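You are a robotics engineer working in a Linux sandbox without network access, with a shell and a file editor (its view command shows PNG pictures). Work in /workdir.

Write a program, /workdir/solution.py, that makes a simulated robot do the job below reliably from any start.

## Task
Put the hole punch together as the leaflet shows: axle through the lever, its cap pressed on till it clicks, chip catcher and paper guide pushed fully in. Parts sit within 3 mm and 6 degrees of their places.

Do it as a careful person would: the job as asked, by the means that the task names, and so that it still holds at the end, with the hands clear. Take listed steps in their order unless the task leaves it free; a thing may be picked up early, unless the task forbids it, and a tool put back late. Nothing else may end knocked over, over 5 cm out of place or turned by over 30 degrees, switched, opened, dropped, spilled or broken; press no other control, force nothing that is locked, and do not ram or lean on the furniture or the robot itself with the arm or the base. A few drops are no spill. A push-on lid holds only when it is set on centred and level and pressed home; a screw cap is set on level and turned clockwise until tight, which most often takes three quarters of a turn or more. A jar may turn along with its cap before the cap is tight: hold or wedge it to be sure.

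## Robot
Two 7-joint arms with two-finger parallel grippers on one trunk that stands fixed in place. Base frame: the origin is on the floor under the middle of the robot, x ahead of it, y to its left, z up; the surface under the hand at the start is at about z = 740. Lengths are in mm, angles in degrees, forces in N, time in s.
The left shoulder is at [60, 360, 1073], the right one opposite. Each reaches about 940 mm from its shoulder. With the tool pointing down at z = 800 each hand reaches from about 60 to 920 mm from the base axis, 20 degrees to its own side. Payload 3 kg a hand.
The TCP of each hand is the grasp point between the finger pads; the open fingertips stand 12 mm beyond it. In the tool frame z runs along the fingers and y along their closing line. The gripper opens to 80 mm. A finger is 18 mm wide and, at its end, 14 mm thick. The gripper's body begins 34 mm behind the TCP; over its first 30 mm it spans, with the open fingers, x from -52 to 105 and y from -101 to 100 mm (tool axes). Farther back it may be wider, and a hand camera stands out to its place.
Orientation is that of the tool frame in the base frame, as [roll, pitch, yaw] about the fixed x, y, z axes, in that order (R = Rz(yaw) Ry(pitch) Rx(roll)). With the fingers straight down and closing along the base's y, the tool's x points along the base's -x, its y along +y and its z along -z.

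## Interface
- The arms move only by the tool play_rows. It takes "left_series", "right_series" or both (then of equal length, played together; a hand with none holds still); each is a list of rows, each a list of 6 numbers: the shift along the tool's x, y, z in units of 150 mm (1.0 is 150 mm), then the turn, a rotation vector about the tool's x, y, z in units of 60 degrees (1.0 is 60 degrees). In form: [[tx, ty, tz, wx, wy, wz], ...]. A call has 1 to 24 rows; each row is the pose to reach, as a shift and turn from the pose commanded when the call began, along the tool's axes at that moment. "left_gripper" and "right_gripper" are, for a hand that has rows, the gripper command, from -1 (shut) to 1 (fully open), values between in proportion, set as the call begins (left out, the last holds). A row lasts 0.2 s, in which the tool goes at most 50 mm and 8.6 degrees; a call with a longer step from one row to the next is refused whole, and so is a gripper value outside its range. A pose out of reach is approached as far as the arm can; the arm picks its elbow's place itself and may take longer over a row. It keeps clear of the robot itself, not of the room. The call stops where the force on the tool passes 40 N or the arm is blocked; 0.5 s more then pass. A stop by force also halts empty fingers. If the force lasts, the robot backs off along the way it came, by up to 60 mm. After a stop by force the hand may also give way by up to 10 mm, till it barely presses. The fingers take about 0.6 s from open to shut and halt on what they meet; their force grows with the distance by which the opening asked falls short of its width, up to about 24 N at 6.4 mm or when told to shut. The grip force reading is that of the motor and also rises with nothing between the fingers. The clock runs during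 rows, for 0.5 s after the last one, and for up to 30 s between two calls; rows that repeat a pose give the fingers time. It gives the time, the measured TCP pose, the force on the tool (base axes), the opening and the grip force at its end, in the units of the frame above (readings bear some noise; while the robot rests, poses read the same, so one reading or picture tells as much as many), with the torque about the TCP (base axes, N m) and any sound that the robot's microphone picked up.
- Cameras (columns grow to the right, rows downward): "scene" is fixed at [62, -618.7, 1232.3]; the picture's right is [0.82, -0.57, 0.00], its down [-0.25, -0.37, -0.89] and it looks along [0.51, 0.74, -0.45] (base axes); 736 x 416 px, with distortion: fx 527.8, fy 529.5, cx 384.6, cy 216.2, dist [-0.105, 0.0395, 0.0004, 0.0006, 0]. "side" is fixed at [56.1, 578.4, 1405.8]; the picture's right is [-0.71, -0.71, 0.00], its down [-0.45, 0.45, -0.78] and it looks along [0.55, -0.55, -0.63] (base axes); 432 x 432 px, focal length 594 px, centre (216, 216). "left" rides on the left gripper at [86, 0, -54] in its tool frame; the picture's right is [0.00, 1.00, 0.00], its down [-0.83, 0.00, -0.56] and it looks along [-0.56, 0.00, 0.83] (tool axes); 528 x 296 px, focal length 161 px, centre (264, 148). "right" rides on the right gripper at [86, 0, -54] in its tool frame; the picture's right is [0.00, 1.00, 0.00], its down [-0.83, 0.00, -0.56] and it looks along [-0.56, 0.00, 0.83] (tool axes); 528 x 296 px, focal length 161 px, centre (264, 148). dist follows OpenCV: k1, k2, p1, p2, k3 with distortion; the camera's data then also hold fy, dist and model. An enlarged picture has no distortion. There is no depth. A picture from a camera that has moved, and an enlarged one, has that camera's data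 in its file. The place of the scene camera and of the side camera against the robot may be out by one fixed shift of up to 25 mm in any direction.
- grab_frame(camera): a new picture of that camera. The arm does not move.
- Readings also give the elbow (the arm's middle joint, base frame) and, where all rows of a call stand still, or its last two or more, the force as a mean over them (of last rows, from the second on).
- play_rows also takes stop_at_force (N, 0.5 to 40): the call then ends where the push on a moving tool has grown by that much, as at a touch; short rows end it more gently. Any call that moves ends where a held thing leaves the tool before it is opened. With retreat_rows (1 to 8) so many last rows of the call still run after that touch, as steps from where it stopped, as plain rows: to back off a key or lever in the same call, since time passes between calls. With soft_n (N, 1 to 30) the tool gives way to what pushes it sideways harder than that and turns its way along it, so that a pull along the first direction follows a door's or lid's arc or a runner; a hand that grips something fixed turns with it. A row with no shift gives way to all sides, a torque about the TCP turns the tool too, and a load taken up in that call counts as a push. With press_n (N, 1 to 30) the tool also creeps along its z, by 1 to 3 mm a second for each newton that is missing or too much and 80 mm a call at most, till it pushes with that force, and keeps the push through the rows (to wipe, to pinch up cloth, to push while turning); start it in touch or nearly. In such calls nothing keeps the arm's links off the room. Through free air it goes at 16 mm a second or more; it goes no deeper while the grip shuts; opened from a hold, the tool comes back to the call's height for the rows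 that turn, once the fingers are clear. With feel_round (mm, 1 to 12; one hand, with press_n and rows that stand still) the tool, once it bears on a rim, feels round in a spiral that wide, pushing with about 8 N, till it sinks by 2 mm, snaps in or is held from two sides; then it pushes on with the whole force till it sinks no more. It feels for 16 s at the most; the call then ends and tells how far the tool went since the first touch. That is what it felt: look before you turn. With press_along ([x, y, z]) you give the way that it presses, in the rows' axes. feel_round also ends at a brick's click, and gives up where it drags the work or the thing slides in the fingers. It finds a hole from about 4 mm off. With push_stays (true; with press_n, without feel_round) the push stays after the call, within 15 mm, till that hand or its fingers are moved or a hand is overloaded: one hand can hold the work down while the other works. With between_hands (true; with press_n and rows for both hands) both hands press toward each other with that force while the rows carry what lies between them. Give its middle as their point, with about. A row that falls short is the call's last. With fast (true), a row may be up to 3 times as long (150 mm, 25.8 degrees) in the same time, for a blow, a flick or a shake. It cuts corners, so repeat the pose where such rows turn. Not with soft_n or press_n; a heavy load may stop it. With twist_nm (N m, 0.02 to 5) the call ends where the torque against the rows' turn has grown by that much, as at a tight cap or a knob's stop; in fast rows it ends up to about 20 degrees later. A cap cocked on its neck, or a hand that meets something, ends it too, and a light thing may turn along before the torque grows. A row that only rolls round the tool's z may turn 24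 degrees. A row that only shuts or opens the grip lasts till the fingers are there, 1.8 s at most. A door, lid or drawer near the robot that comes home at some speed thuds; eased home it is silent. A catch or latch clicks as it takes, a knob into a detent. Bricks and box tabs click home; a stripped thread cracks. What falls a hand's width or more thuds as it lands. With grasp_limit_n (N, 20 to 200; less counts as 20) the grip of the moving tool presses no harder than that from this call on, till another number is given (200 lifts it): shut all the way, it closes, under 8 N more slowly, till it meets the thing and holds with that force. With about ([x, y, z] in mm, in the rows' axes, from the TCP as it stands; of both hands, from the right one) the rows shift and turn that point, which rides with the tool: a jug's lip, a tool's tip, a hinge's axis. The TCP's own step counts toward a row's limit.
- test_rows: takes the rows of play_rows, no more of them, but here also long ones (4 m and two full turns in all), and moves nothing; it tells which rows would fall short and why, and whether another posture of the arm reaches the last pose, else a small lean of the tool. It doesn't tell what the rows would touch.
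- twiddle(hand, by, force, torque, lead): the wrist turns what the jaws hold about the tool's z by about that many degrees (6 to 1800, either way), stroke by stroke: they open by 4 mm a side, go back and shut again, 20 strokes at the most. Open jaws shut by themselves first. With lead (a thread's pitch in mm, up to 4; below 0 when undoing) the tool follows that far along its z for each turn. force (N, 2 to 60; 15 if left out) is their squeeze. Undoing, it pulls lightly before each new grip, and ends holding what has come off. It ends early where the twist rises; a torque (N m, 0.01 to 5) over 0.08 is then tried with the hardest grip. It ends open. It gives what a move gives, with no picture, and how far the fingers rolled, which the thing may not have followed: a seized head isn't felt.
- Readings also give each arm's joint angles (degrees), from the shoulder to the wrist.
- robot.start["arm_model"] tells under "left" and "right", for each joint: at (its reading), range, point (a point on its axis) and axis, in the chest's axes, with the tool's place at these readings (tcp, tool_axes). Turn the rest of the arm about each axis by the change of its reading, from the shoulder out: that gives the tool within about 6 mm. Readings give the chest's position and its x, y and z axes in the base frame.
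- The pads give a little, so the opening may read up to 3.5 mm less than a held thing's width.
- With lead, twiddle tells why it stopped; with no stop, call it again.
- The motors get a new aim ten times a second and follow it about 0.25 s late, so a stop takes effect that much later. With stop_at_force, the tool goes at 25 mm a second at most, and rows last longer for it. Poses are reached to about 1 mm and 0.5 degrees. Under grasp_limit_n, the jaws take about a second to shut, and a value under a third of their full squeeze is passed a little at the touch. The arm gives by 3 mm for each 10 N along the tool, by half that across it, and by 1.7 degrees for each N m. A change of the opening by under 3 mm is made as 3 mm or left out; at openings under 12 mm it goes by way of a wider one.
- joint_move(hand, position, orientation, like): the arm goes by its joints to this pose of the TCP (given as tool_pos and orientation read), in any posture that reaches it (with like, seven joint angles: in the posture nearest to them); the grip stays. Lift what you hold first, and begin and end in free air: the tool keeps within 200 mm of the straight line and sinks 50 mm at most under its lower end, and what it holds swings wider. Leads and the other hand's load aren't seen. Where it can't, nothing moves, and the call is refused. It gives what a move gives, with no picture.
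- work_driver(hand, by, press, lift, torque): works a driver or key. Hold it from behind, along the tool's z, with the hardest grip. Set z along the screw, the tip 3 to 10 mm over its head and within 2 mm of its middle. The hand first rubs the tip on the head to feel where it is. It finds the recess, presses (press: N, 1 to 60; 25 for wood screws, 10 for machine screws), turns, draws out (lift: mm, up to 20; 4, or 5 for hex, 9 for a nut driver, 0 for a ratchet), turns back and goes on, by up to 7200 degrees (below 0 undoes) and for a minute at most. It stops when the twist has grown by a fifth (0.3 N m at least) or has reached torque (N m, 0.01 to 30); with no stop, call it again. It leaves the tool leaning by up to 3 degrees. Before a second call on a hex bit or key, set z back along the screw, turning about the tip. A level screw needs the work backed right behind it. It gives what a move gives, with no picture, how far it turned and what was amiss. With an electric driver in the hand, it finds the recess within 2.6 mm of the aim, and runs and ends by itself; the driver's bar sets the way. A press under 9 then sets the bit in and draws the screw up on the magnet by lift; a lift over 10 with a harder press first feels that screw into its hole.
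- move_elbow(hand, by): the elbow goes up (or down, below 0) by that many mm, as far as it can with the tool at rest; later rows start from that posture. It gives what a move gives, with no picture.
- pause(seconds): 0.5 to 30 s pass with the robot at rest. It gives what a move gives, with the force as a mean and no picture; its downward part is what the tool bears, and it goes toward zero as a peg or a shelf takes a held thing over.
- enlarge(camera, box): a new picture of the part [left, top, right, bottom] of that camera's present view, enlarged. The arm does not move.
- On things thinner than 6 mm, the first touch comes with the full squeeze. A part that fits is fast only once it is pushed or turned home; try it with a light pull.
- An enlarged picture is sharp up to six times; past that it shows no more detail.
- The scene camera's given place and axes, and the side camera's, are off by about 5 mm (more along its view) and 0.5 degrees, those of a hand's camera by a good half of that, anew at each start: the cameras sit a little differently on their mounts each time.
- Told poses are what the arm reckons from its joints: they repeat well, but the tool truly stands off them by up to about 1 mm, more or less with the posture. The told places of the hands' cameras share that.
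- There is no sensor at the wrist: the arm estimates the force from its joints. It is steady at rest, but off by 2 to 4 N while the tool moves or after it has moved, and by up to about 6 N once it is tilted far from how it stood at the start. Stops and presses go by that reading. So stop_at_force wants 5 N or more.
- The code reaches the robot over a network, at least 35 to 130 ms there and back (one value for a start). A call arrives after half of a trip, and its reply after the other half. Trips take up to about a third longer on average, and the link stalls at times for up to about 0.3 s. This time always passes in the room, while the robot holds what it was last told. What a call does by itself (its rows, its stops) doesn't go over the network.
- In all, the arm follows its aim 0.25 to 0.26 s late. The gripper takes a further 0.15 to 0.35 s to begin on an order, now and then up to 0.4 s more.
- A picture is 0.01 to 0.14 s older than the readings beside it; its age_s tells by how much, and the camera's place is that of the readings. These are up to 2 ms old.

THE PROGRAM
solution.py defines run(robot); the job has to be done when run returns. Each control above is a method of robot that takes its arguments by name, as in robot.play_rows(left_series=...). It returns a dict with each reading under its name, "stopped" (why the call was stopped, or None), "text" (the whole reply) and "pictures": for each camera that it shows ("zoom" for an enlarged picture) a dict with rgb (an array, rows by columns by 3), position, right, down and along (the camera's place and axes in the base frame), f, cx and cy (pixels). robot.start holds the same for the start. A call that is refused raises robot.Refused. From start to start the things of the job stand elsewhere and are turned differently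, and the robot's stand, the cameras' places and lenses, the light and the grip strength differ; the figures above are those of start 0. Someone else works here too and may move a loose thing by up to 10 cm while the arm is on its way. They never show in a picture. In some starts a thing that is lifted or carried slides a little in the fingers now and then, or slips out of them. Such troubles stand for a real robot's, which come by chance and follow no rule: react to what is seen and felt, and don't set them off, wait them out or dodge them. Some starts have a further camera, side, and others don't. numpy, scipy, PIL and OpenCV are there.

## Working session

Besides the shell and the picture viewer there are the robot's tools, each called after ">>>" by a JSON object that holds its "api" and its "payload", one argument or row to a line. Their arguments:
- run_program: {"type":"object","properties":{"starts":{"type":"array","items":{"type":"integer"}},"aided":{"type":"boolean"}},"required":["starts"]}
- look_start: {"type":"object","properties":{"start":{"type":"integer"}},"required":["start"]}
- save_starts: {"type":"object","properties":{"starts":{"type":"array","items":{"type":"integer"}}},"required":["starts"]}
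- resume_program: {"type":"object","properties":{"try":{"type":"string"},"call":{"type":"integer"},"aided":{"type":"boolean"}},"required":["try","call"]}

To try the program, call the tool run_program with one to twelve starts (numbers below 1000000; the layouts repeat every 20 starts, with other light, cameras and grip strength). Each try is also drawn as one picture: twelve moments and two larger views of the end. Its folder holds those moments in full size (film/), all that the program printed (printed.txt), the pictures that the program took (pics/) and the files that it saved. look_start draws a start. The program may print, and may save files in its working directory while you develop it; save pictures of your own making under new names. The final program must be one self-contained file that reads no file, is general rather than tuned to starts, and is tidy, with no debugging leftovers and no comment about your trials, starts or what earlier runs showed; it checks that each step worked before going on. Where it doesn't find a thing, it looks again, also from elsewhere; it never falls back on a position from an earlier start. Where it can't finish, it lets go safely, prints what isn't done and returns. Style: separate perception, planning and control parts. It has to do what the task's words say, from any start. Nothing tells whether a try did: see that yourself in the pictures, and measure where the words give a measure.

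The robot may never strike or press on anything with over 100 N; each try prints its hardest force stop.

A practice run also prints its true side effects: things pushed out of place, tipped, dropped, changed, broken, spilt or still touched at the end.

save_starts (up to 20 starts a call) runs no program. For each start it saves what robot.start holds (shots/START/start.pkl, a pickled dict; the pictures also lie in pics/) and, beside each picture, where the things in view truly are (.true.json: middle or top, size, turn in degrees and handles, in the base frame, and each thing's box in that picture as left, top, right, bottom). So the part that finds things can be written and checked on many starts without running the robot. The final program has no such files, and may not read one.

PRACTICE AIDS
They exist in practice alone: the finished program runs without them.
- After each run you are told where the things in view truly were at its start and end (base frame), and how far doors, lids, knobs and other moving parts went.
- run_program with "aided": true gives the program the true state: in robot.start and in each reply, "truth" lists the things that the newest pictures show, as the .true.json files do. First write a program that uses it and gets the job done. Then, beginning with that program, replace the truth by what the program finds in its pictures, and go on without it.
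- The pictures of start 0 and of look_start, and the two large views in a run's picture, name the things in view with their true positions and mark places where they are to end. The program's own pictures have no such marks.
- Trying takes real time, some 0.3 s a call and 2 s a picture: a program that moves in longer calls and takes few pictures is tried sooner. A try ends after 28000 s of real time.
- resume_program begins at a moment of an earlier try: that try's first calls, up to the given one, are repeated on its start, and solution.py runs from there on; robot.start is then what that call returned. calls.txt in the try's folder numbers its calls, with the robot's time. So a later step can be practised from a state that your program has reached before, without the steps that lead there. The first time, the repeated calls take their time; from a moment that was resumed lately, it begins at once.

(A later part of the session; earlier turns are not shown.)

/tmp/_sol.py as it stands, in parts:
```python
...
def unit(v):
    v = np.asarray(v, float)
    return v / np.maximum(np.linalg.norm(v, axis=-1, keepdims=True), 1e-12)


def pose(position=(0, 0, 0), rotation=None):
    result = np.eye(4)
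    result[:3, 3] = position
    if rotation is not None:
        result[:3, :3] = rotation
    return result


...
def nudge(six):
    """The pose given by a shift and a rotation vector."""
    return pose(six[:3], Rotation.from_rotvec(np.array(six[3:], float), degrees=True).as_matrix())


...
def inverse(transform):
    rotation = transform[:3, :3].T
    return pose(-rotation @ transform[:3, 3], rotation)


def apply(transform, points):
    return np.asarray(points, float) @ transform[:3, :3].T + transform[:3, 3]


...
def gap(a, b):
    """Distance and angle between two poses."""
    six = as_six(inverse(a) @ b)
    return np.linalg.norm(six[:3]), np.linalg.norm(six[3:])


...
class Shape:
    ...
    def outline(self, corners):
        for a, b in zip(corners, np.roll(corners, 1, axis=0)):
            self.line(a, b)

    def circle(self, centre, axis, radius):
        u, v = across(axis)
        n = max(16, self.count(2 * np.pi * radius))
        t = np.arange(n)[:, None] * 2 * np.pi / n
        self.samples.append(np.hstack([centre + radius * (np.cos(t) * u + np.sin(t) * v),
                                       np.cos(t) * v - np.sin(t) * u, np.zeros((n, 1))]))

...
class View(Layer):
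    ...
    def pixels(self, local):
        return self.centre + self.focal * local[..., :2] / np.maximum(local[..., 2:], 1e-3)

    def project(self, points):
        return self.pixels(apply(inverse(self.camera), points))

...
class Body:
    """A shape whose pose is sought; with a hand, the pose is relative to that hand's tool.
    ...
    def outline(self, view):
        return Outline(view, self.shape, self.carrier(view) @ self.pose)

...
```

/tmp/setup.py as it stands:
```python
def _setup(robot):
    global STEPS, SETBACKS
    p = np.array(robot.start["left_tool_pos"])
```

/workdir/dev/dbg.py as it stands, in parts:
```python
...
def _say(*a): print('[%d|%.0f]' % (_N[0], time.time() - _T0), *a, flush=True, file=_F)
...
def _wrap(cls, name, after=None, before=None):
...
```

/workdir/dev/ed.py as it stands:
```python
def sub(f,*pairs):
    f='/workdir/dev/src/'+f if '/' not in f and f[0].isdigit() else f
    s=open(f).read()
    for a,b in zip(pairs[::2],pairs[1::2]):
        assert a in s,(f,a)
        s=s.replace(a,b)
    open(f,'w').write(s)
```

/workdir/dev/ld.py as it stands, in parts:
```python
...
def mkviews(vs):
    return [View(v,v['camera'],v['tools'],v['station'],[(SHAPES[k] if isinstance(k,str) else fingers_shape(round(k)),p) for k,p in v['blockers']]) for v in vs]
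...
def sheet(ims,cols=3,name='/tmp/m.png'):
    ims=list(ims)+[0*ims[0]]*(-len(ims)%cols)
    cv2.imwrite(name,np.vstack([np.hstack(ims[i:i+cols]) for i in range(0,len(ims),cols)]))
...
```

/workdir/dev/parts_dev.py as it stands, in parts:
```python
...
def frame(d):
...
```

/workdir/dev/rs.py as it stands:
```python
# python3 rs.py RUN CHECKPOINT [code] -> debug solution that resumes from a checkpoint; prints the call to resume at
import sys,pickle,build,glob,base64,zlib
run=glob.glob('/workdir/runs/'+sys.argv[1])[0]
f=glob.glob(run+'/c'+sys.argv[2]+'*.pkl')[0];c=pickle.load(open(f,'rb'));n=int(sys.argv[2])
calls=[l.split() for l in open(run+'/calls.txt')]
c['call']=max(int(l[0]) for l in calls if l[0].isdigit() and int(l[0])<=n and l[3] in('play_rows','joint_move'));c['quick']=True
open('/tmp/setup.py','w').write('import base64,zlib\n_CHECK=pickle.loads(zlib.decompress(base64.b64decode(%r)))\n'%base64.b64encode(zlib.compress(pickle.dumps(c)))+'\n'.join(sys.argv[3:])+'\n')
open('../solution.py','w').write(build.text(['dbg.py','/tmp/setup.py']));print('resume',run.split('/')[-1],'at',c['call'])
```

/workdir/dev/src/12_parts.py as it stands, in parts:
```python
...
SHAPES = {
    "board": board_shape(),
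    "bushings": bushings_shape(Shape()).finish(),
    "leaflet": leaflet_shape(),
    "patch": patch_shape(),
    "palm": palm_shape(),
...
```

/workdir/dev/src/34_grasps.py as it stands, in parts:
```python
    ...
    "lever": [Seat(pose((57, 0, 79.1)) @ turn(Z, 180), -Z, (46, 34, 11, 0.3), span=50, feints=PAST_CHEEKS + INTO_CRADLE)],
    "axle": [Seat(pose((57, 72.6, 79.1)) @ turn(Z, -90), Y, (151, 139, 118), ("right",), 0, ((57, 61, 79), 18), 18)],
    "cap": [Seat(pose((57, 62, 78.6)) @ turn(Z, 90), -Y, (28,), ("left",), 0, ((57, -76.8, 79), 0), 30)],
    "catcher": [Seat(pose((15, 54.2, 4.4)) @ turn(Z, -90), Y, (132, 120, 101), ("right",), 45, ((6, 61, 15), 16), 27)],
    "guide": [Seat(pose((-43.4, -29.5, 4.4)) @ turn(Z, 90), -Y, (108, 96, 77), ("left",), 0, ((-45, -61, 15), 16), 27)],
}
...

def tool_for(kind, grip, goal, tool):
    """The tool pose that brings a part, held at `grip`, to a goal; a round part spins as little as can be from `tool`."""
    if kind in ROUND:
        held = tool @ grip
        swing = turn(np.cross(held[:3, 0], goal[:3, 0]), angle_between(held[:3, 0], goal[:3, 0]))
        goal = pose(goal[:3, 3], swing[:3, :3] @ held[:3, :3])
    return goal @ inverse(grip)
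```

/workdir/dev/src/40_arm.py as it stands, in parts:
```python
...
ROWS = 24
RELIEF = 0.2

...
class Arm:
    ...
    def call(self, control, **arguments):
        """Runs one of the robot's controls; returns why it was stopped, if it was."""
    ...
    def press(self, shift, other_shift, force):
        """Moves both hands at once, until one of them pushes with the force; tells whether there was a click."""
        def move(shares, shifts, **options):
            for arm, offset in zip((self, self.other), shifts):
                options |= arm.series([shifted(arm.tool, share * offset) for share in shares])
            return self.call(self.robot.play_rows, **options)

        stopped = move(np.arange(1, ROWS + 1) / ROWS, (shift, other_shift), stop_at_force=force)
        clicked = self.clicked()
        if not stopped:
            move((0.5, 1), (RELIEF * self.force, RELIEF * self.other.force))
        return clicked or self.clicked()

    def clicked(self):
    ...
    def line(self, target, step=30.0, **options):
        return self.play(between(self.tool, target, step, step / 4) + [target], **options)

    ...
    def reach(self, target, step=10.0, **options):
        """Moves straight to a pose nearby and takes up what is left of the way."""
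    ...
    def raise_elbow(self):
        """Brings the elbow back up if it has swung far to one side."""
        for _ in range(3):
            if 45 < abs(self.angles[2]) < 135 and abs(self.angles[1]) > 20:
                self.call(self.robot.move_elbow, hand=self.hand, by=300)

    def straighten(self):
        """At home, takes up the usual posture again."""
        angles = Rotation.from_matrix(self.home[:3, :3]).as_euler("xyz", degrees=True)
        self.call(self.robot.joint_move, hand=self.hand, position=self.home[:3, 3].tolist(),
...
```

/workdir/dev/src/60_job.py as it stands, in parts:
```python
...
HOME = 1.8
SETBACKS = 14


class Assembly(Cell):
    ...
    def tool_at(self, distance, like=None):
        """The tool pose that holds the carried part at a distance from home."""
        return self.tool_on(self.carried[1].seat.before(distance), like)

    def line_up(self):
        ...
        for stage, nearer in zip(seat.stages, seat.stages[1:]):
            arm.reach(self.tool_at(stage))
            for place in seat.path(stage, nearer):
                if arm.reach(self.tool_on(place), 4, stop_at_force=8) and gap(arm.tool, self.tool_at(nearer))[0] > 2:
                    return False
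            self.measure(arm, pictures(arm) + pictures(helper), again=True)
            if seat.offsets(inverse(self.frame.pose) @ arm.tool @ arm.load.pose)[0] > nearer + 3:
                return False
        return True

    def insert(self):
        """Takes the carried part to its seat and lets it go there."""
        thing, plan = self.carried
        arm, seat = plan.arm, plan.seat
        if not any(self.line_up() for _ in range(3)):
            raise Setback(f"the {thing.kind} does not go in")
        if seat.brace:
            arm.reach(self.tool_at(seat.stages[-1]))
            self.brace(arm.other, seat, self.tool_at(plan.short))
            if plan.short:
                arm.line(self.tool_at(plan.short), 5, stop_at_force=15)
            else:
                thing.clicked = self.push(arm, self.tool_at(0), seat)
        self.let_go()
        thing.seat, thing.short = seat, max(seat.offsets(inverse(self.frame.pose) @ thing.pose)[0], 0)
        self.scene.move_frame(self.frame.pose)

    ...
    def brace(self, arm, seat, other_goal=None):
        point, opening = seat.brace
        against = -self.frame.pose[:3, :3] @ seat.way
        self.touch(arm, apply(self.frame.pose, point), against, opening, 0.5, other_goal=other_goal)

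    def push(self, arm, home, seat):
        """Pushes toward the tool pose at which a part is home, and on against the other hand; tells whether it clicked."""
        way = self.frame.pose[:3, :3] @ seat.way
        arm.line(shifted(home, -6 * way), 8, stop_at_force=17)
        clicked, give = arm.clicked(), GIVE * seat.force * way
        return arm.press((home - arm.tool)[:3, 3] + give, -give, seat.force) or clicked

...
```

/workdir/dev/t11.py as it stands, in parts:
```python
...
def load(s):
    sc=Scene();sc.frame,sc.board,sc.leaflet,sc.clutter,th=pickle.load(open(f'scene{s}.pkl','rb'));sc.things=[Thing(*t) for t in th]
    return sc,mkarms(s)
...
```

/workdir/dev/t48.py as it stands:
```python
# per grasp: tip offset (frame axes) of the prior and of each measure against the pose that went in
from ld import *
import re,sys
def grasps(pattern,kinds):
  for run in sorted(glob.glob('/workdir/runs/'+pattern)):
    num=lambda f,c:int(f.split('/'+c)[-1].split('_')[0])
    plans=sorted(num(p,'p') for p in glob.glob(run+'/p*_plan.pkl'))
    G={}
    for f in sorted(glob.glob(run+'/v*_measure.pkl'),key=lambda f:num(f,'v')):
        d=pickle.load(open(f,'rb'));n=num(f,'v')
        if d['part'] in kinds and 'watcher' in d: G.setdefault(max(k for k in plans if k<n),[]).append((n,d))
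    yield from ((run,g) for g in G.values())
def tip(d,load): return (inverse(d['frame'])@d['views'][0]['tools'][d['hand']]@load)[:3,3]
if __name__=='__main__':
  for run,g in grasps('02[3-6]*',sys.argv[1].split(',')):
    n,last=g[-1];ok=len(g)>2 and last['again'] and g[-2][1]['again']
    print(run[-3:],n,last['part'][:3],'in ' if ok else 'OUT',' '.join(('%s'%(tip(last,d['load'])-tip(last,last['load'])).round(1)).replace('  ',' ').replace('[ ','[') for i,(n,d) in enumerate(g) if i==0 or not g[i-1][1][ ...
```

```bash
cd /workdir/dev; export OMP_NUM_THREADS=1 OPENBLAS_NUM_THREADS=1; python3 - <<'E'
from ed import sub
sub('34_grasps.py','Y, (151, 139, 118),','Y, (151, 139),','Y, (132, 120, 101),','Y, (132, 120),','-Y, (108, 96, 77),','-Y, (108, 96),',
'''def tool_for(kind, grip, goal, tool):''','''def with_tip_moved(grip, offset):
    """The likeliest pose of a part in the hand if its tip is off by so much: a long part swings, a short one slides."""
    tip = grip[:3, 3]
    swing = np.cross(tip, offset) / (tip @ tip + 60 ** 2)
    return nudge(np.r_[offset - np.cross(swing, tip), np.degrees(swing)]) @ grip


def tool_for(kind, grip, goal, tool):''')
sub('40_arm.py','RELIEF = 0.2','RELIEF = 0.4','''        if not stopped:
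            move((0.5, 1), (RELIEF * self.force, RELIEF * self.other.force))
        return clicked or self.clicked()
''','''        for _ in range(3):
            squeeze = (self.other.force - self.force) @ unit(shift) / 2
            if squeeze > 6:
                move((0.5, 1), np.outer((-1, 1), RELIEF * squeeze * unit(shift)))
                clicked = clicked or self.clicked()
        return clicked
''','''        stopped = move(np.arange(1, ROWS + 1) / ROWS''','''        move(np.arange(1, ROWS + 1) / ROWS''','''            return self.call(self.robot.play_rows, **options)

        move''','''            self.call(self.robot.play_rows, **options)

        move''','''"""Moves both hands at once, until one of them pushes with the force; tells whether there was a click."""''','''"""Moves both hands at once until one of them pushes with the force, and eases off; tells whether it clicked."""''')
sub('60_job.py','''SETBACKS = 14
''','''SETBACKS = 14
PECKS = [(0, 0, 0), (0, 0, 1.7), (0, 0, -1.7), (1.4, 0, 0), (-1.4, 0, 0), (0, 0, 3.4), (0, 0, -3.4)]
''','''        return True

    def insert(self):''','''        return self.feed_in() if seat.brace else True

    def feed_in(self):
        """Slides the carried part into the frame while the other hand holds against it; tells whether it went in.

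        If its tip meets the wall, it is tried a little higher, lower and to the sides.
        """
        plan = self.carried[1]
        arm, seat, grip = plan.arm, plan.seat, plan.arm.load.pose
        arm.reach(self.tool_at(seat.stages[-1]))
        self.brace(arm.other, seat, self.tool_at(plan.short))
        for offset in PECKS:
            arm.load.pose = with_tip_moved(grip, arm.tool[:3, :3].T @ self.frame.pose[:3, :3] @ offset)
            start = self.tool_at(seat.stages[-1])
            arm.reach(start)
            arm.line(self.tool_at(max(seat.stages[-1] - 24, 6)), 4, stop_at_force=12)
            if gap(arm.tool, start)[0] > 18:
                return True
            arm.line(start)
        arm.load.pose = grip
        return False

    def insert(self):''','''        if seat.brace:
            arm.reach(self.tool_at(seat.stages[-1]))
            self.brace(arm.other, seat, self.tool_at(plan.short))
            if plan.short:
                arm.line(self.tool_at(plan.short), 5, stop_at_force=15)
            else:
                thing.clicked = self.push(arm, self.tool_at(0), seat)
''','''        if plan.short:
            arm.line(self.tool_at(plan.short), 5, stop_at_force=15)
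        elif seat.brace:
            thing.clicked = self.push(arm, self.tool_at(0), seat)
''')
E
cat >> dbg.py <<'E'
_wrap(None, 'with_tip_moved', lambda r, b, g, o: np.any(o) and _say('  PECK', o))
def _fed(r, b, c):
    _say('  fed', r, (inverse(c.frame.pose) @ c.carried[1].arm.tool @ c.carried[1].arm.load.pose)[:3, 3])
_wrap(Assembly, 'feed_in', _fed)
E
python3 mock.py 22 | tail -32; ls /workdir/runs/026_start146/c*; cat x2.py
```

```text
[0|0] cwd /tmp/mock22 [452.3, 252.1, 1094.0]
[9|5] plan spring right 0.6 [590 132 766] lean11@18 yaw18 -> [645  76 811] lean11@-0 yaw-0 g[18.  0.  0.] short 0
[46|14] plan spring left 0.7 [670 135 766] lean11@-90 yaw90 -> [641  -4 811] lean11@-0 yaw180 g[18.  0.  5.] short 0
[88|21] plan pin right 2.8 [442  42 756] lean49@-28 yaw152 -> [639  80 821] lean45@-36 yaw-36 g[47.1  0.   8. ] short 0
[133|27] plan pin left 2.5 [426 -38 756] lean40@58 yaw-122 -> [639  -9 819] lean45@36 yaw36 g[45.1  0.   8. ] short 0
[180|36] plan lever left 0.5 [659 239 772] lean1@24 yaw-90 -> [621  36 839] lean0@0 yaw0 g[66.22  0.   11.6 ] short 0
[235|42] plan axle right 2.0 [ 706 -218  770] lean34@90 yaw-90 -> [688 -43 831] lean34@90 yaw-90 g[151.2   0.    4. ] short 0
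[262|44]   touch left [687 111 833] lean30@-90 yaw-90 [0. 0. 0.] q[  -1   40   20  103   30   34 -100] d[ 6 -6  3] gap 204
[264|44]   fed True [ 57.  -42.4  79.1]
[280|47] plan cap left 0.9 [ 583 -218  764] lean0@-0 yaw180 -> [687 110 829] lean0@-90 yaw-90 g[12.4  0.   2. ] short 0
[302|50]   touch right [688 -55 833] lean30@90 yaw90 [0. 0. 0.] q[  4  43  20  99  28  33 -94] d[ 5 -5  3] gap 106
[304|50]   fed True [57.  68.  78.6]
[319|52]   touch right [688 -54 835] lean20@90 yaw-90 [0. 0. 0.] q[16 41  8 97 22 36 95] d[0 0 0] gap 433
[322|52]   touch left [687 132 832] lean30@-90 yaw-90 [0. 0. 0.] q[  -1   39   19  104   32   35 -103] d[ 5 -4  3] gap 73
[340|58] plan catcher right 1.7 [ 456 -195  764] lean4@165 yaw81 -> [646 -78 768] lean0@90 yaw90 g[123.   0.  16.] short 45
[365|60]   touch left [636 112 764] lean50@-90 yaw90 [0. 0. 0.] q[ -8  47  25 108  62  36  44] d[ 8 -6  2] gap 170
[367|60]   fed True [ 15.  -41.8   4.4]
[383|63]   touch left [636 112 764] lean50@-90 yaw90 [0. 0. 0.] q[ -7  47  24 108  63  36  44] d[ 8 -6  2] gap 522
[387|63]   touch right [ 646 -104  770] lean40@90 yaw-90 [0. 0. 0.] q[ -4  45  24 108  50  29  58] d[ 9 -8  4] gap 126
[405|68] plan guide left 2.3 [445 336 771] lean1@74 yaw-28 -> [587 143 775] lean0@-90 yaw-90 g[137.4   0.   23. ] short 0
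[431|70]   touch right [586 -41 766] lean40@90 yaw-90 [0. 0. 0.] q[ -1  44  30 115  58  20  55] d[10 -9  5] gap 164
[433|70]   fed True [-43.4  42.5   4.4]

/workdir/runs/026_start146/c088_spring.pkl
/workdir/runs/026_start146/c146_spring.pkl
/workdir/runs/026_start146/c198_spring.pkl
/workdir/runs/026_start146/c248_pin.pkl
/workdir/runs/026_start146/c301_pin.pkl
/workdir/runs/026_start146/c384_lever.pkl
/workdir/runs/026_start146/c495_lever.pkl
/workdir/runs/026_start146/c582_axle.pkl
/workdir/runs/026_start146/c625_cap.pkl
/workdir/runs/026_start146/c658_cap.pkl
/workdir/runs/026_start146/c842_cap.pkl
/workdir/runs/026_start146/calls.txt
def frame_of(robot):
    r=robot.grab_frame(camera='left')
    return [(t['name'][:11],np.round(t['centre'],1).tolist(),round(t['yaw'],1)) for t in r.get('truth',[]) if t['name'] in ('punch frame',PART) and 'centre' in t]
def run(robot):
    a=Arm(robot,'right');way=np.array(WAY);print(a.p,frame_of(robot));p0=a.p.copy();u=np.cross(way,[0,0,1]);v=np.array([0,0,1.])
    a.go(a.p+LEAD*way,step=3)
    k=0;last=np.zeros(3)
    for i in range(6):
        rows=[]
        for j in range(PER):
            k+=1;ph=2*np.pi*k/PER;d=k*ADV*way+RAD*(np.cos(ph)*u+np.sin(ph)*v)
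            rows.append([float(x) for x in a.R.T@(d-last)/150]+[0.,0.,0.])
        last=d
        r=robot.play_rows(right_series=rows,stop_at_force=20)
        print(i,np.round(np.array(r['right_tool_pos'])-p0,1),r['right_force'],r['right_ft_torque'],r['stopped'],frame_of(robot) if i%2 else '')
```

```bash
cd /workdir/dev; python3 rs.py 026_start146 384
```

```text
resume 026_start146 at 383
```

>>> {"api": "resume_program", "payload": {
  "try": "026_start146",
  "call": 383
}}

```text
start 146: the program ran to its end; ended at 1239 s after 242 calls; force stops 0; side effects: none; picture: runs/029_start146/film.png
truly, at the start (base frame, mm): return spring middle [797.0, 128.0, 747.0], turned 92.0 degrees; punch pin middle [515.0, 218.0, 751.0], turned 161.0 degrees; return spring middle [509.0, 153.0, 750.0], turned -175.0 degrees; punch pin middle [545.0, -154.0, 752.0], turned 129.0 degrees; punch lever middle [710.0, 337.0, 771.0], turned -180.0 degrees; lever axle middle [754.0, -41.0, 766.0], turned -180.0 degrees; chip catcher middle [465.0, 92.0, 753.0], turned -86.0 degrees; paper guide middle [522.0, 388.0, 762.0], turned -151.0 degrees; axle cap middle [629.0, -119.0, 761.0], turned 146.0 degrees; punch frame middle [680.0, 135.0, 795.0], turned -90.0 degrees; punch kit board middle [650.0, 135.0, 754.0], turned -90.0 degrees; teal t-shirt middle [612.0, 577.0, 784.0], its own corners (two of the hem, then the upper outer ends) [[620.0, 483.0, 743.0], [594.0, 587.0, 742.0], [741.0, 497.0, 752.0], [553.0, 508.0, 741.0]], the middle of its top edge [644.0, 687.0, 744.0], 12% lying open
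truly, at the end (base frame, mm): return spring middle [698.0, 176.0, 803.0], turned 5.0 degrees; punch pin middle [699.0, 96.0, 798.0], turned 126.0 degrees; return spring middle [700.0, 96.0, 803.0], turned -155.0 degrees; punch pin middle [697.0, 176.0, 798.0], turned 139.0 degrees; punch lever middle [677.0, 135.0, 837.0], turned -88.0 degrees; lever axle middle [740.0, 135.0, 826.0], turned -178.0 degrees; chip catcher middle [699.0, 125.0, 765.0], turned -88.0 degrees; paper guide middle [639.0, 177.0, 766.0], turned -88.0 degrees; axle cap middle [738.0, 208.0, 826.0], turned -179.0 degrees; teal t-shirt middle [612.0, 577.0, 783.0], its own corners (two of the hem, then the upper outer ends) [[620.0, 483.0, 743.0], [594.0, 587.0, 742.0], [741.0, 497.0, 752.0], [553.0, 508.0, 741.0]], the middle of its top edge [644.0, 687.0, 744.0], 12% lying open
```

```bash
cd /workdir/dev; grep -E "fed|PECK|NOT IN|SETBACK|stopped|examine|inspect|share frame.*\[|measure" /workdir/runs/029_start146/trace.txt | grep -v "share frame" | cut -c1-190; grep "share frame" /workdir/runs/029_start146/trace.txt | cut -c1-90 | tail -12
```

```text
[389|707] inspect axle True [755.83 -41.37 765.69] axis [-0.01 -1.   -0.  ] share 0.37
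[407|746] measure dframe [-0.8   0.95  0.62  0.12  0.06  0.38] dload [ 2.47 -0.42 -2.27 -1.03  0.42  0.17] part [ 57.78 -82.55  78.94  -0.01  -1.     0.01] 0.29
[415|757] measure dframe [ 0.31  0.24 -0.12 -0.   -0.   -0.25] dload [-0.  0. -0. -0. -0. -0.] part [ 56.98 -66.19  79.55   0.    -1.    -0.  ] 0.40
[428|785]   call right {'stop_at_force': 12} stopped: None [] [738.8 -50.7 832.1] F [ 0.  -1.5  0.6] Fo [ 2.1  0.5 -1.2] w 17.0
[428|785]   fed True [ 57.45 -42.48  79.16]
[429|796]   call right {'stop_at_force': 17} stopped: None [] [737.7  58.6 832.8] F [-0.8 -1.7  0.6] Fo [ 2.2  0.5 -0.6] w 17.0
[430|809]   call right {'stop_at_force': 18} stopped: stopped in row 20  [] [738.8  62.8 833.2] F [-1.4 -0.6  0.9] Fo [ 2.3  1.1 -0.4] w 17.0
[439|832] examine axle short -0.2 share 0.39 [-0.2  0.  -0.   0.   0.   0. ]
[443|842] inspect cap True [ 628.56 -118.54  761.28] axis [0.01 1.   0.  ] share 0.39
[463|891] measure dframe [-0.57 -0.65  0.68 -0.06  0.08  0.03] dload [ 1.   -0.02 -1.62  0.02 -0.03 -0.13] part [56.64 91.23 79.25 -0.    1.   -0.  ] 0.27
[475|913]   call left {'stop_at_force': 12} stopped: None [] [737.4 216.5 832.8] F [ 0.1 -0.1  0.7] Fo [ 0.2 -1.7  1.2] w 16.7
[475|913]   fed True [57.56 68.44 78.57]
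[476|915]   call left {'stop_at_force': 17} stopped: None [] [736.4 216.1 832.4] F [ 0.1 -0.7  0.4] Fo [ 0.4 -1.8  1.3] w 16.7
[477|929]   call left {'stop_at_force': 30} stopped: stopped in row 24  ['heard: snap'] [737.8 210.9 833. ] F [0.1 0.3 1.2] Fo [ 0.2 -2.8  0.8] w 16.7
[483|951]   call left {'hand': 'left', 'by': 300} stopped: None ['left hand out of reach, approached as far as the arm can: row 1'] [730.5 219.5 942.6] F [ 0.3 -1.  -1.2] Fo [1.  1.2 0.7] w 
[486|958] examine cap short 0.1 share 0.49 [0.12 0.   0.   0.   0.   0.  ]
[492|975] inspect catcher True [465.56  92.77 752.9 ] axis [ 0.06 -1.    0.02] share 0.39
[511|1029] measure dframe [ 0.36  0.43  0.99 -0.05 -0.02  0.1 ] dload [-1.19 -0.03  0.88 -0.68 -1.3  -0.03] part [ 13.84 -76.53   5.55   0.    -1.    -0.03] 0.38
[520|1046] measure dframe [ 0.2  -0.32  0.39 -0.02 -0.01 -0.05] dload [-0.  0.  0.  0.  0. -0.] part [ 14.37 -65.68   3.37   0.    -1.     0.  ] 0.36
[531|1083]   call right {'stop_at_force': 12} stopped: None [] [699.5 -28.9 770.6] F [ 0.  -0.5 -0.2] Fo [ 1.6  1.3 -0.2] w 30.4
[531|1083]   fed True [ 14.95 -41.58   4.64]
[532|1092]   call right {'stop_at_force': 15} stopped: None [] [698.5  21.6 770. ] F [ 0.7 -1.9  1.4] Fo [ 1.6  1.2 -0.1] w 30.4
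[539|1117]   call right {'hand': 'right', 'by': 300} stopped: None ['right hand out of reach, approached as far as the arm can: row 1'] [717.2  30.8 873.5] F [-0.1 -0.4  0. ] Fo [0.9 1.6 0.5
[542|1123] examine catcher short 44.7 share 0.40 [44.7  0.  -0.   0.   0.   0. ]
[557|1156]   call right {'stop_at_force': 17} stopped: None [] [698.6  39.  770.2] F [-0.9 -1.6  1.3] Fo [ 1.1 -1.4 -0.6] w 0.0
[558|1167]   call right {'stop_at_force': 27} stopped: stopped in row 24  [] [703.2  44.6 771.6] F [-1.7 -3.3  1.9] Fo [ 1.4 -0.5 -0.5] w 0.0
[567|1186] examine catcher short 0.5 share 0.39 [ 0.55  0.   -0.    0.    0.    0.  ]
[573|1199] inspect guide True [521.91 388.68 761.42] axis [ 0.88  0.48 -0.  ] share 0.39
[592|1285] measure dframe [-0.76 -0.16  0.31 -0.02  0.07  0.03] dload [ 0.02  0.04  0.06  0.07  0.45 -0.47] part [-41.78  78.54   2.73  -0.01   1.     0.01] 0.28
[601|1295] measure dframe [-0.14 -0.11  0.24 -0.01  0.01  0.01] dload [ 0. -0.  0. -0.  0.  0.] part [-43.1   66.45   4.36   0.     1.    -0.  ] 0.26
[611|1308]   call left {'stop_at_force': 12} stopped: None [] [634.6 315.3 770.2] F [ 1.6  1.6 -1.3] Fo [-1.8 -1.4  0.7] w 21.4
[611|1308]   fed True [-43.14  43.41   4.37]
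[612|1313]   call left {'stop_at_force': 17} stopped: None [] [636.7 247.9 769.2] F [ 1.5  1.2 -0.4] Fo [-1.7 -1.4  0.8] w 21.4
[613|1322]   call left {'stop_at_force': 27} stopped: stopped in row 24  [] [637.2 242.3 770. ] F [0.3 3.4 0.2] Fo [-2.5 -3.9  1.9] w 21.4
[620|1335]   call left {'hand': 'left', 'by': 300} stopped: None ['left hand out of reach, approached as far as the arm can: row 1'] [660.5 230.4 873.9] F [ 1.4  0.5 -0.5] Fo [-1.3 -0.6  2.2
[624|1340] examine guide short -0.8 share 0.49 [-0.77 -0.    0.    0.    0.    0.  ]
[407|743]   share frame 0.44 1173 [680.16 136.73 748.35   0.11   0.05   0.38]
[415|757]   share frame 0.49 669 [680.21 137.2  748.58   0.12   0.06   0.4 ]
[439|832]   share frame 0.46 751 [681.36 136.2  748.58  -0.05   0.08   0.76]
[463|890]   share frame 0.43 1286 [680.72 135.44 748.6   -0.05   0.06   0.8 ]
[486|958]   share frame 0.54 843 [681.32 135.44 748.1    0.03   0.1    1.07]
[511|1026]   share frame 0.44 986 [682.52 136.56 748.15   0.03  -0.     1.19]
[520|1045]   share frame 0.39 662 [681.59 135.89 748.98  -0.05  -0.03   1.1 ]
[542|1123]   share frame 0.40 605 [681.8  136.24 748.74  -0.04   0.14   1.18]
[567|1186]   share frame 0.36 434 [684.18 136.01 748.06   0.05   0.     1.64]
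[592|1283]   share frame 0.43 863 [684.28 135.78 748.27  -0.01   0.03   1.61]
[601|1294]   share frame 0.42 604 [683.34 135.72 748.39  -0.02   0.07   1.65]
[624|1340]   share frame 0.44 525 [683.63 136.49 748.79  -0.01   0.03   1.53]
```

```bash
cd /workdir/dev; python3 rs.py 026_start146 384 '
def _bias(c):
    th,p=c.carried;a=p.arm;o={"axle":(0,0,-3.4),"catcher":(0,0,5.0),"guide":(0,0,-3.5),"cap":(0,0,0)}[th.kind]
    if th.kind not in _LAST:
        _LAST[th.kind]=1;a.load.pose=with_tip_moved(a.load.pose,a.tool[:3,:3].T@o)
_wrap(Assembly,"feed_in",None,_bias)
'
```

```text
resume 026_start146 at 383
```

>>> {"api": "resume_program", "payload": {
  "try": "026_start146",
  "call": 383
}}

```text
start 146: the program ran to its end; ended at 2198 s after 837 calls; force stops 0; side effects: none; picture: runs/030_start146/film.png
truly, at the start (base frame, mm): return spring middle [797.0, 128.0, 747.0], turned 92.0 degrees; punch pin middle [515.0, 218.0, 751.0], turned 161.0 degrees; return spring middle [509.0, 153.0, 750.0], turned -175.0 degrees; punch pin middle [545.0, -154.0, 752.0], turned 129.0 degrees; punch lever middle [710.0, 337.0, 771.0], turned -180.0 degrees; lever axle middle [754.0, -41.0, 766.0], turned -180.0 degrees; chip catcher middle [465.0, 92.0, 753.0], turned -86.0 degrees; paper guide middle [522.0, 388.0, 762.0], turned -151.0 degrees; axle cap middle [629.0, -119.0, 761.0], turned 146.0 degrees; punch frame middle [680.0, 135.0, 795.0], turned -90.0 degrees; punch kit board middle [650.0, 135.0, 754.0], turned -90.0 degrees; teal t-shirt middle [612.0, 577.0, 784.0], its own corners (two of the hem, then the upper outer ends) [[620.0, 483.0, 743.0], [594.0, 587.0, 742.0], [741.0, 497.0, 752.0], [553.0, 508.0, 741.0]], the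 middle of its top edge [644.0, 687.0, 744.0], 12% lying open
truly, at the end (base frame, mm): return spring middle [699.0, 180.0, 803.0], turned 7.0 degrees; punch pin middle [705.0, 100.0, 798.0], turned 128.0 degrees; return spring middle [705.0, 100.0, 803.0], turned -152.0 degrees; punch lever middle [679.0, 138.0, 837.0], turned -86.0 degrees; lever axle middle [740.0, 105.0, 846.0], turned -179.0 degrees; chip catcher middle [465.0, 92.0, 753.0], turned -86.0 degrees; paper guide middle [522.0, 389.0, 762.0], turned -151.0 degrees; axle cap middle [629.0, -118.0, 761.0], turned 146.0 degrees; teal t-shirt middle [612.0, 577.0, 784.0], its own corners (two of the hem, then the upper outer ends) [[620.0, 483.0, 743.0], [594.0, 587.0, 742.0], [741.0, 497.0, 752.0], [553.0, 508.0, 741.0]], the middle of its top edge [644.0, 687.0, 744.0], 12% lying open
Setback: the axle is not on its seat.
Setback: no axle is to be found.
Setback: no axle is to be found.
Setback: no axle is to be found.
Setback: no axle is to be found.
Not done: axle, cap, catcher, guide
```

```bash
cd /workdir/dev; grep -E "fed|PECK|NOT IN|SETBACK|stopped|examine|slid|measure" /workdir/runs/030_start146/trace.txt | grep -v "share frame" | grep -v "'by'" | cut -c1-170; grep "share frame" /workdir/runs/030_start146/trace.txt | cut -c1-90 | tail -14
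```

```text
[407|32]   slid False
[407|34] measure dframe [-1.02  0.96  0.7   0.08  0.07  0.41] dload [ 2.06 -0.03 -2.01  0.52  1.39 -0.52] part [ 57.17 -82.56  76.7   -0.    -1.     0.03] 0.33
[416|42]   slid False
[416|43] measure dframe [-0.16 -0.    0.01 -0.02  0.   -0.16] dload [-0. -0. -0.  0. -0.  0.] part [ 57.4  -65.86  78.3   -0.    -1.     0.01] 0.38
[416|43]   PECK [0.73 0.03 3.32]
[429|58]   call right {'stop_at_force': 12} stopped: stopped in row 6 ( [] [738.6 -66.7 833.5] F [-0.2 -0.4 -1. ] Fo [1.1 0.5 0.1] w 16.8
[430|59]   PECK [-0.4  -0.01 -1.65]
[434|65]   call right {'stop_at_force': 12} stopped: stopped in row 6 ( [] [738.9 -64.9 833.2] F [ 0.  -1.   0.4] Fo [ 1.7  1.9 -0.4] w 16.8
[435|67]   PECK [0.39 0.01 1.66]
[439|75]   call right {'stop_at_force': 12} stopped: stopped in row 7 ( [] [739.6 -64.6 833.7] F [ 0.8 -2.9 -0.7] Fo [ 1.8  0.2 -0.3] w 16.8
[440|76]   PECK [-0.   -1.4   0.01]
[444|80]   call right {'stop_at_force': 12} stopped: stopped in row 7 ( [] [738.2 -63.3 832.9] F [-1.7 -0.6  0.2] Fo [ 2.   1.6 -0.9] w 16.8
[445|81]   PECK [-0.01  1.4  -0.  ]
[449|89]   call right {'stop_at_force': 12} stopped: stopped in row 7 ( [] [739.2 -61.6 833.5] F [-1.9 -2.2  1.4] Fo [ 1.8  1.  -1.5] w 16.8
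[450|90]   PECK [-0.81 -0.02 -3.3 ]
[454|97]   call right {'stop_at_force': 12} stopped: stopped in row 7 ( [] [738.2 -60.8 833.2] F [ 0.1 -0.4  0. ] Fo [ 2.1  0.4 -1.1] w 16.8
[455|98]   PECK [0.74 0.02 3.32]
[459|103]   call right {'stop_at_force': 12} stopped: None [] [739.1 -56.1 833.5] F [  0.1 -11.6   0. ] Fo [-0.6  3.8 -0.1] w 17.0
[459|103]   fed True [ 58.17 -47.11  78.38]
[460|110]   call right {'stop_at_force': 17} stopped: None [] [740.   57.5 838.2] F [  2.5 -10.5   4.6] Fo [ 0.6 -0.7 -0.8] w 17.0
[461|117]   call right {'stop_at_force': 18} stopped: stopped in row 23  [] [739.5  65.1 835.8] F [-1.6 -3.2  2. ] Fo [ 0.8  0.9 -1.1] w 17.0
[473|139] SETBACK the axle is not on its seat
[473|139] examine axle short 0.0 share 0.01 [ 2.67  0.26 -0.35 -0.   -0.18 -0.3 ]
[501|189] examine lever short 0.0 share 0.47 [0. 0. 0. 0. 0. 0.]
[524|227] SETBACK the axle is not on its seat
[524|227] examine axle short 0.0 share 0.06 [54.34 -0.94 -0.1   0.   -0.14  0.63]
[662|412] SETBACK no axle is to be found
[688|460] examine lever short 0.0 share 0.48 [0. 0. 0. 0. 0. 0.]
[711|500] SETBACK the axle is not on its seat
[711|500] examine axle short 0.0 share 0.03 [23.97  0.51  0.16  0.    0.09 -0.5 ]
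[848|688] SETBACK no axle is to be found
[874|740] examine lever short 0.0 share 0.48 [0. 0. 0. 0. 0. 0.]
[897|783] SETBACK the axle is not on its seat
[897|783] examine axle short 0.0 share 0.04 [23.77  0.58 -0.18  0.   -0.18 -0.63]
[1033|996] SETBACK no axle is to be found
[1059|1041] examine lever short 0.0 share 0.47 [0. 0. 0. 0. 0. 0.]
[1082|1084] SETBACK the axle is not on its seat
[1082|1084] examine axle short 0.0 share 0.03 [23.26  1.1   0.51 -0.    0.38 -0.85]
[1219|1281] SETBACK no axle is to be found
[706|475]   share frame 0.42 1041 [686.77 139.03 748.03  -0.     0.05   3.72]
[711|500]   share frame 0.39 472 [686.62 139.87 748.69  -0.06   0.01   3.69]
[867|702]   share frame 0.43 1033 [686.61 139.49 747.97  -0.     0.04   3.74]
[867|707]   share frame 0.42 1062 [686.59 139.44 747.94  -0.     0.04   3.76]
[874|740]   share frame 0.42 673 [686.72 139.3  747.88   0.01   0.05   3.76]
[892|751]   share frame 0.43 1039 [686.98 139.23 748.02  -0.01   0.03   3.76]
[892|755]   share frame 0.44 1038 [686.97 139.23 748.02  -0.01   0.03   3.77]
[897|783]   share frame 0.37 439 [686.62 139.79 748.55  -0.07   0.02   3.69]
[1052|1008]   share frame 0.43 1039 [686.95 139.21 748.02  -0.01   0.04   3.8 ]
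[1052|1013]   share frame 0.44 1037 [686.95 139.21 748.01  -0.01   0.04   3.81]
[1059|1041]   share frame 0.43 674 [686.99 139.27 748.22   0.03   0.05   3.66]
[1077|1051]   share frame 0.43 1060 [686.84 139.08 748.03  -0.     0.05   3.73]
[1077|1056]   share frame 0.40 995 [686.78 138.98 748.01  -0.     0.04   3.73]
[1082|1084]   share frame 0.39 467 [686.91 139.54 748.52  -0.07  -0.01   3.73]
```

```bash
cd /workdir/dev; ls /workdir/runs/030_start146/d4[01]*; python3 - <<'E'
import cv2,numpy as np
a=cv2.imread('/workdir/runs/030_start146/d407_axle.jpg');print(a.shape);cv2.imwrite('/tmp/m.png',a)
E
grep -E "plan axle|face" /workdir/runs/030_start146/trace.txt | head -6 | cut -c1-170
```

```text
/workdir/runs/030_start146/d407_axle.jpg
/workdir/runs/030_start146/d416_axle.jpg
(592, 1584, 3)
[385|5]   face right [780 -84 911] lean13@121 yaw120 q[   7   57   19   57   -3   71 -100] d[ 14 -12   5] gap 487
[388|9]   face right [748 -34 919] lean2@140 yaw-40 q[ 31  50 -10  65  10  66  61] d[-10   8  -4] gap 390
[389|11] plan axle right 1.3 [ 755 -116  773] lean11@90 yaw90 -> [738  60 834] lean11@90 yaw90 g[149.2   0.    7. ] short 0
[402|26]   face left [ 587   69 1002] lean28@-1 yaw-0 q[ 28   6   1 129 -35  23  58] d[-5  1 -1] gap 77
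[405|30]   face left [772 129 923] lean34@-120 yaw60 q[ 7 56  6 56 27 81 64] d[0 0 0] gap 136
[466|129]   face right [ 587   70 1001] lean28@0 yaw0 q[ 56  19 -15 111 -26  32  62] d[-18   9  -5] gap 189
```

View /tmp/m.png

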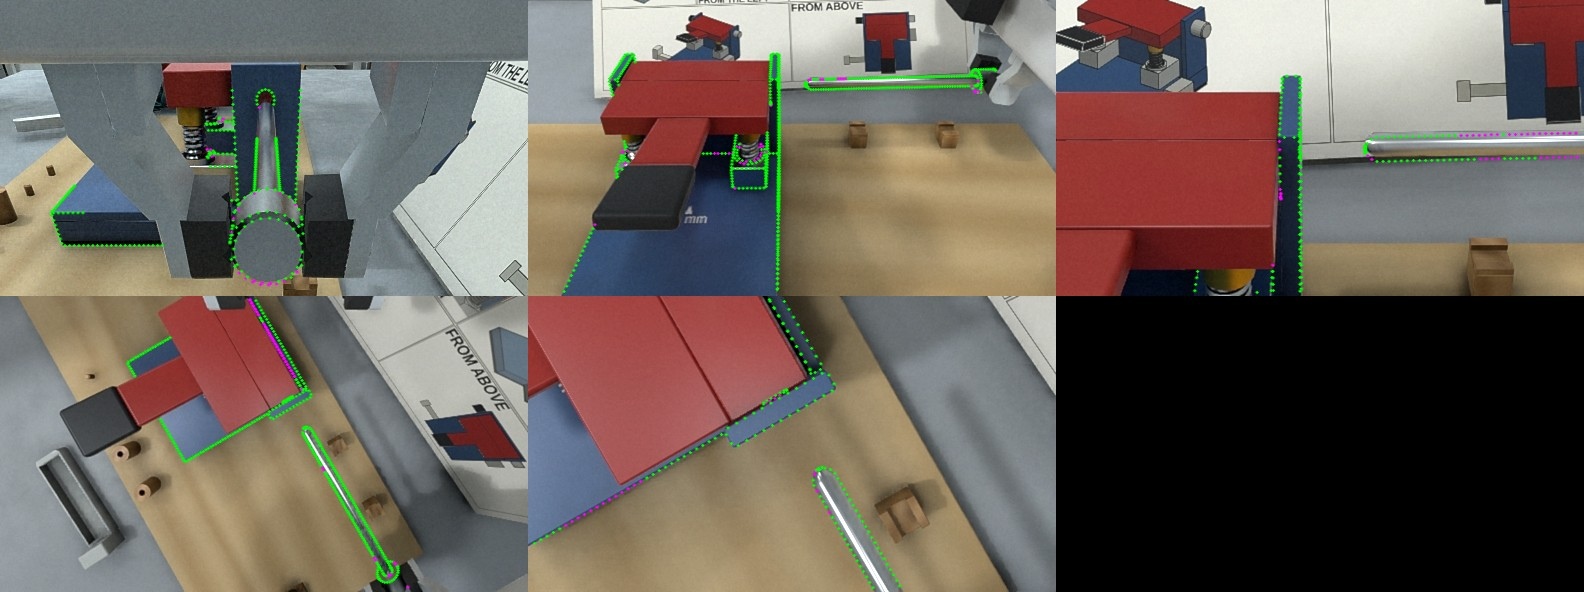

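```bash
cd /workdir/dev; export OMP_NUM_THREADS=1; grep -n -A12 "def headed_rod_shape" src/12_parts.py; cat > t53.py <<'E'
from t48 import *
ims=[]
for run,g in list(grasps('02[569]*',['axle']))[:8]:
    n,d=g[0];ld_=g[1][1]['load'];v=mkviews(d['views'])[0];b=Body(SHAPES['axle'],ld_,None,d['hand'])
    c=v.project(apply(v.tools[d['hand']]@ld_,[[141,0,0]]))[0];sc=v.focal/100;h=int(16*sc)
    M=np.array([[1,0,-(c[0]-h)],[0,1,-(c[1]-h)]])*(380/2/h)
    im=cv2.warpAffine(np.clip(v.rgb[:,:,::-1]*min(2.0,130/v.rgb.mean()),0,255).astype(np.uint8),M,(380,380),flags=cv2.INTER_CUBIC)
    o=b.outline(v)
    for p in o.pixels@M[:,:2].T+M[:,2]: cv2.circle(im,(int(p[0]*8),int(p[1]*8)),9,(0,255,0),-1,cv2.LINE_AA,3)
    im=im[::-1,::-1].copy();cv2.putText(im,run[-3:],(4,20),0,.7,(0,255,255),2);ims.append(im)
sheet(ims,4)
E
python3 t53.py; grep -h -m1 -A12 '"lever axle"' /workdir/shots/0/pics/*.true.json | tr -d ' \n' | cut -c1-400
```

```text
28:def headed_rod_shape(radius, length, head_radius, head_length, chamfer, spacing):
29-    shape = Shape(spacing, shiny=True)
30-    shape.round((0, 0, 0), (2.7, 0, 0), 1.3, radius, rims=(True, False))
31-    shape.round((2.7, 0, 0), (length - head_length, 0, 0), radius, rims=(False, True))
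32-    shape.round((length - head_length, 0, 0), (length - chamfer, 0, 0), head_radius, rims=(True, chamfer > 0.5))
33-    shape.round((length - chamfer, 0, 0), (length, 0, 0), head_radius, head_radius - chamfer, edges=False)
34-    shape.circle((length, 0, 0), X, head_radius - chamfer)
35-    return shape.finish()
36-
37-
38-def spring_shape():
39-    shape = Shape(1.2, detail=2.2, trust=0.05)
40-    shape.round((1, 0, 0), (19, 0, 0), 6.85)
{"time_s":0.0,"things":[{"name":"returnspring","centre":[458.0,116.0,750.0],"size":[14.0,14.0,20.0],"yaw":160.0,"tilt":0,"foot_top_z":[740.0,760.0]},{"name":"punchpin","centre":[652.0,136.0,754.0],"size":[16.0,16.0,48.0],"yaw":15.0,"tilt":82,"foot_top_z":[740.0,768.0],"box":[216,88,240,98]},{"name":"returnspring","centre":[654.0,-55.0,758.0],"size":[14.0,14.0,20.0],"yaw":86.0,"tilt":0,"foot_top_z"
```

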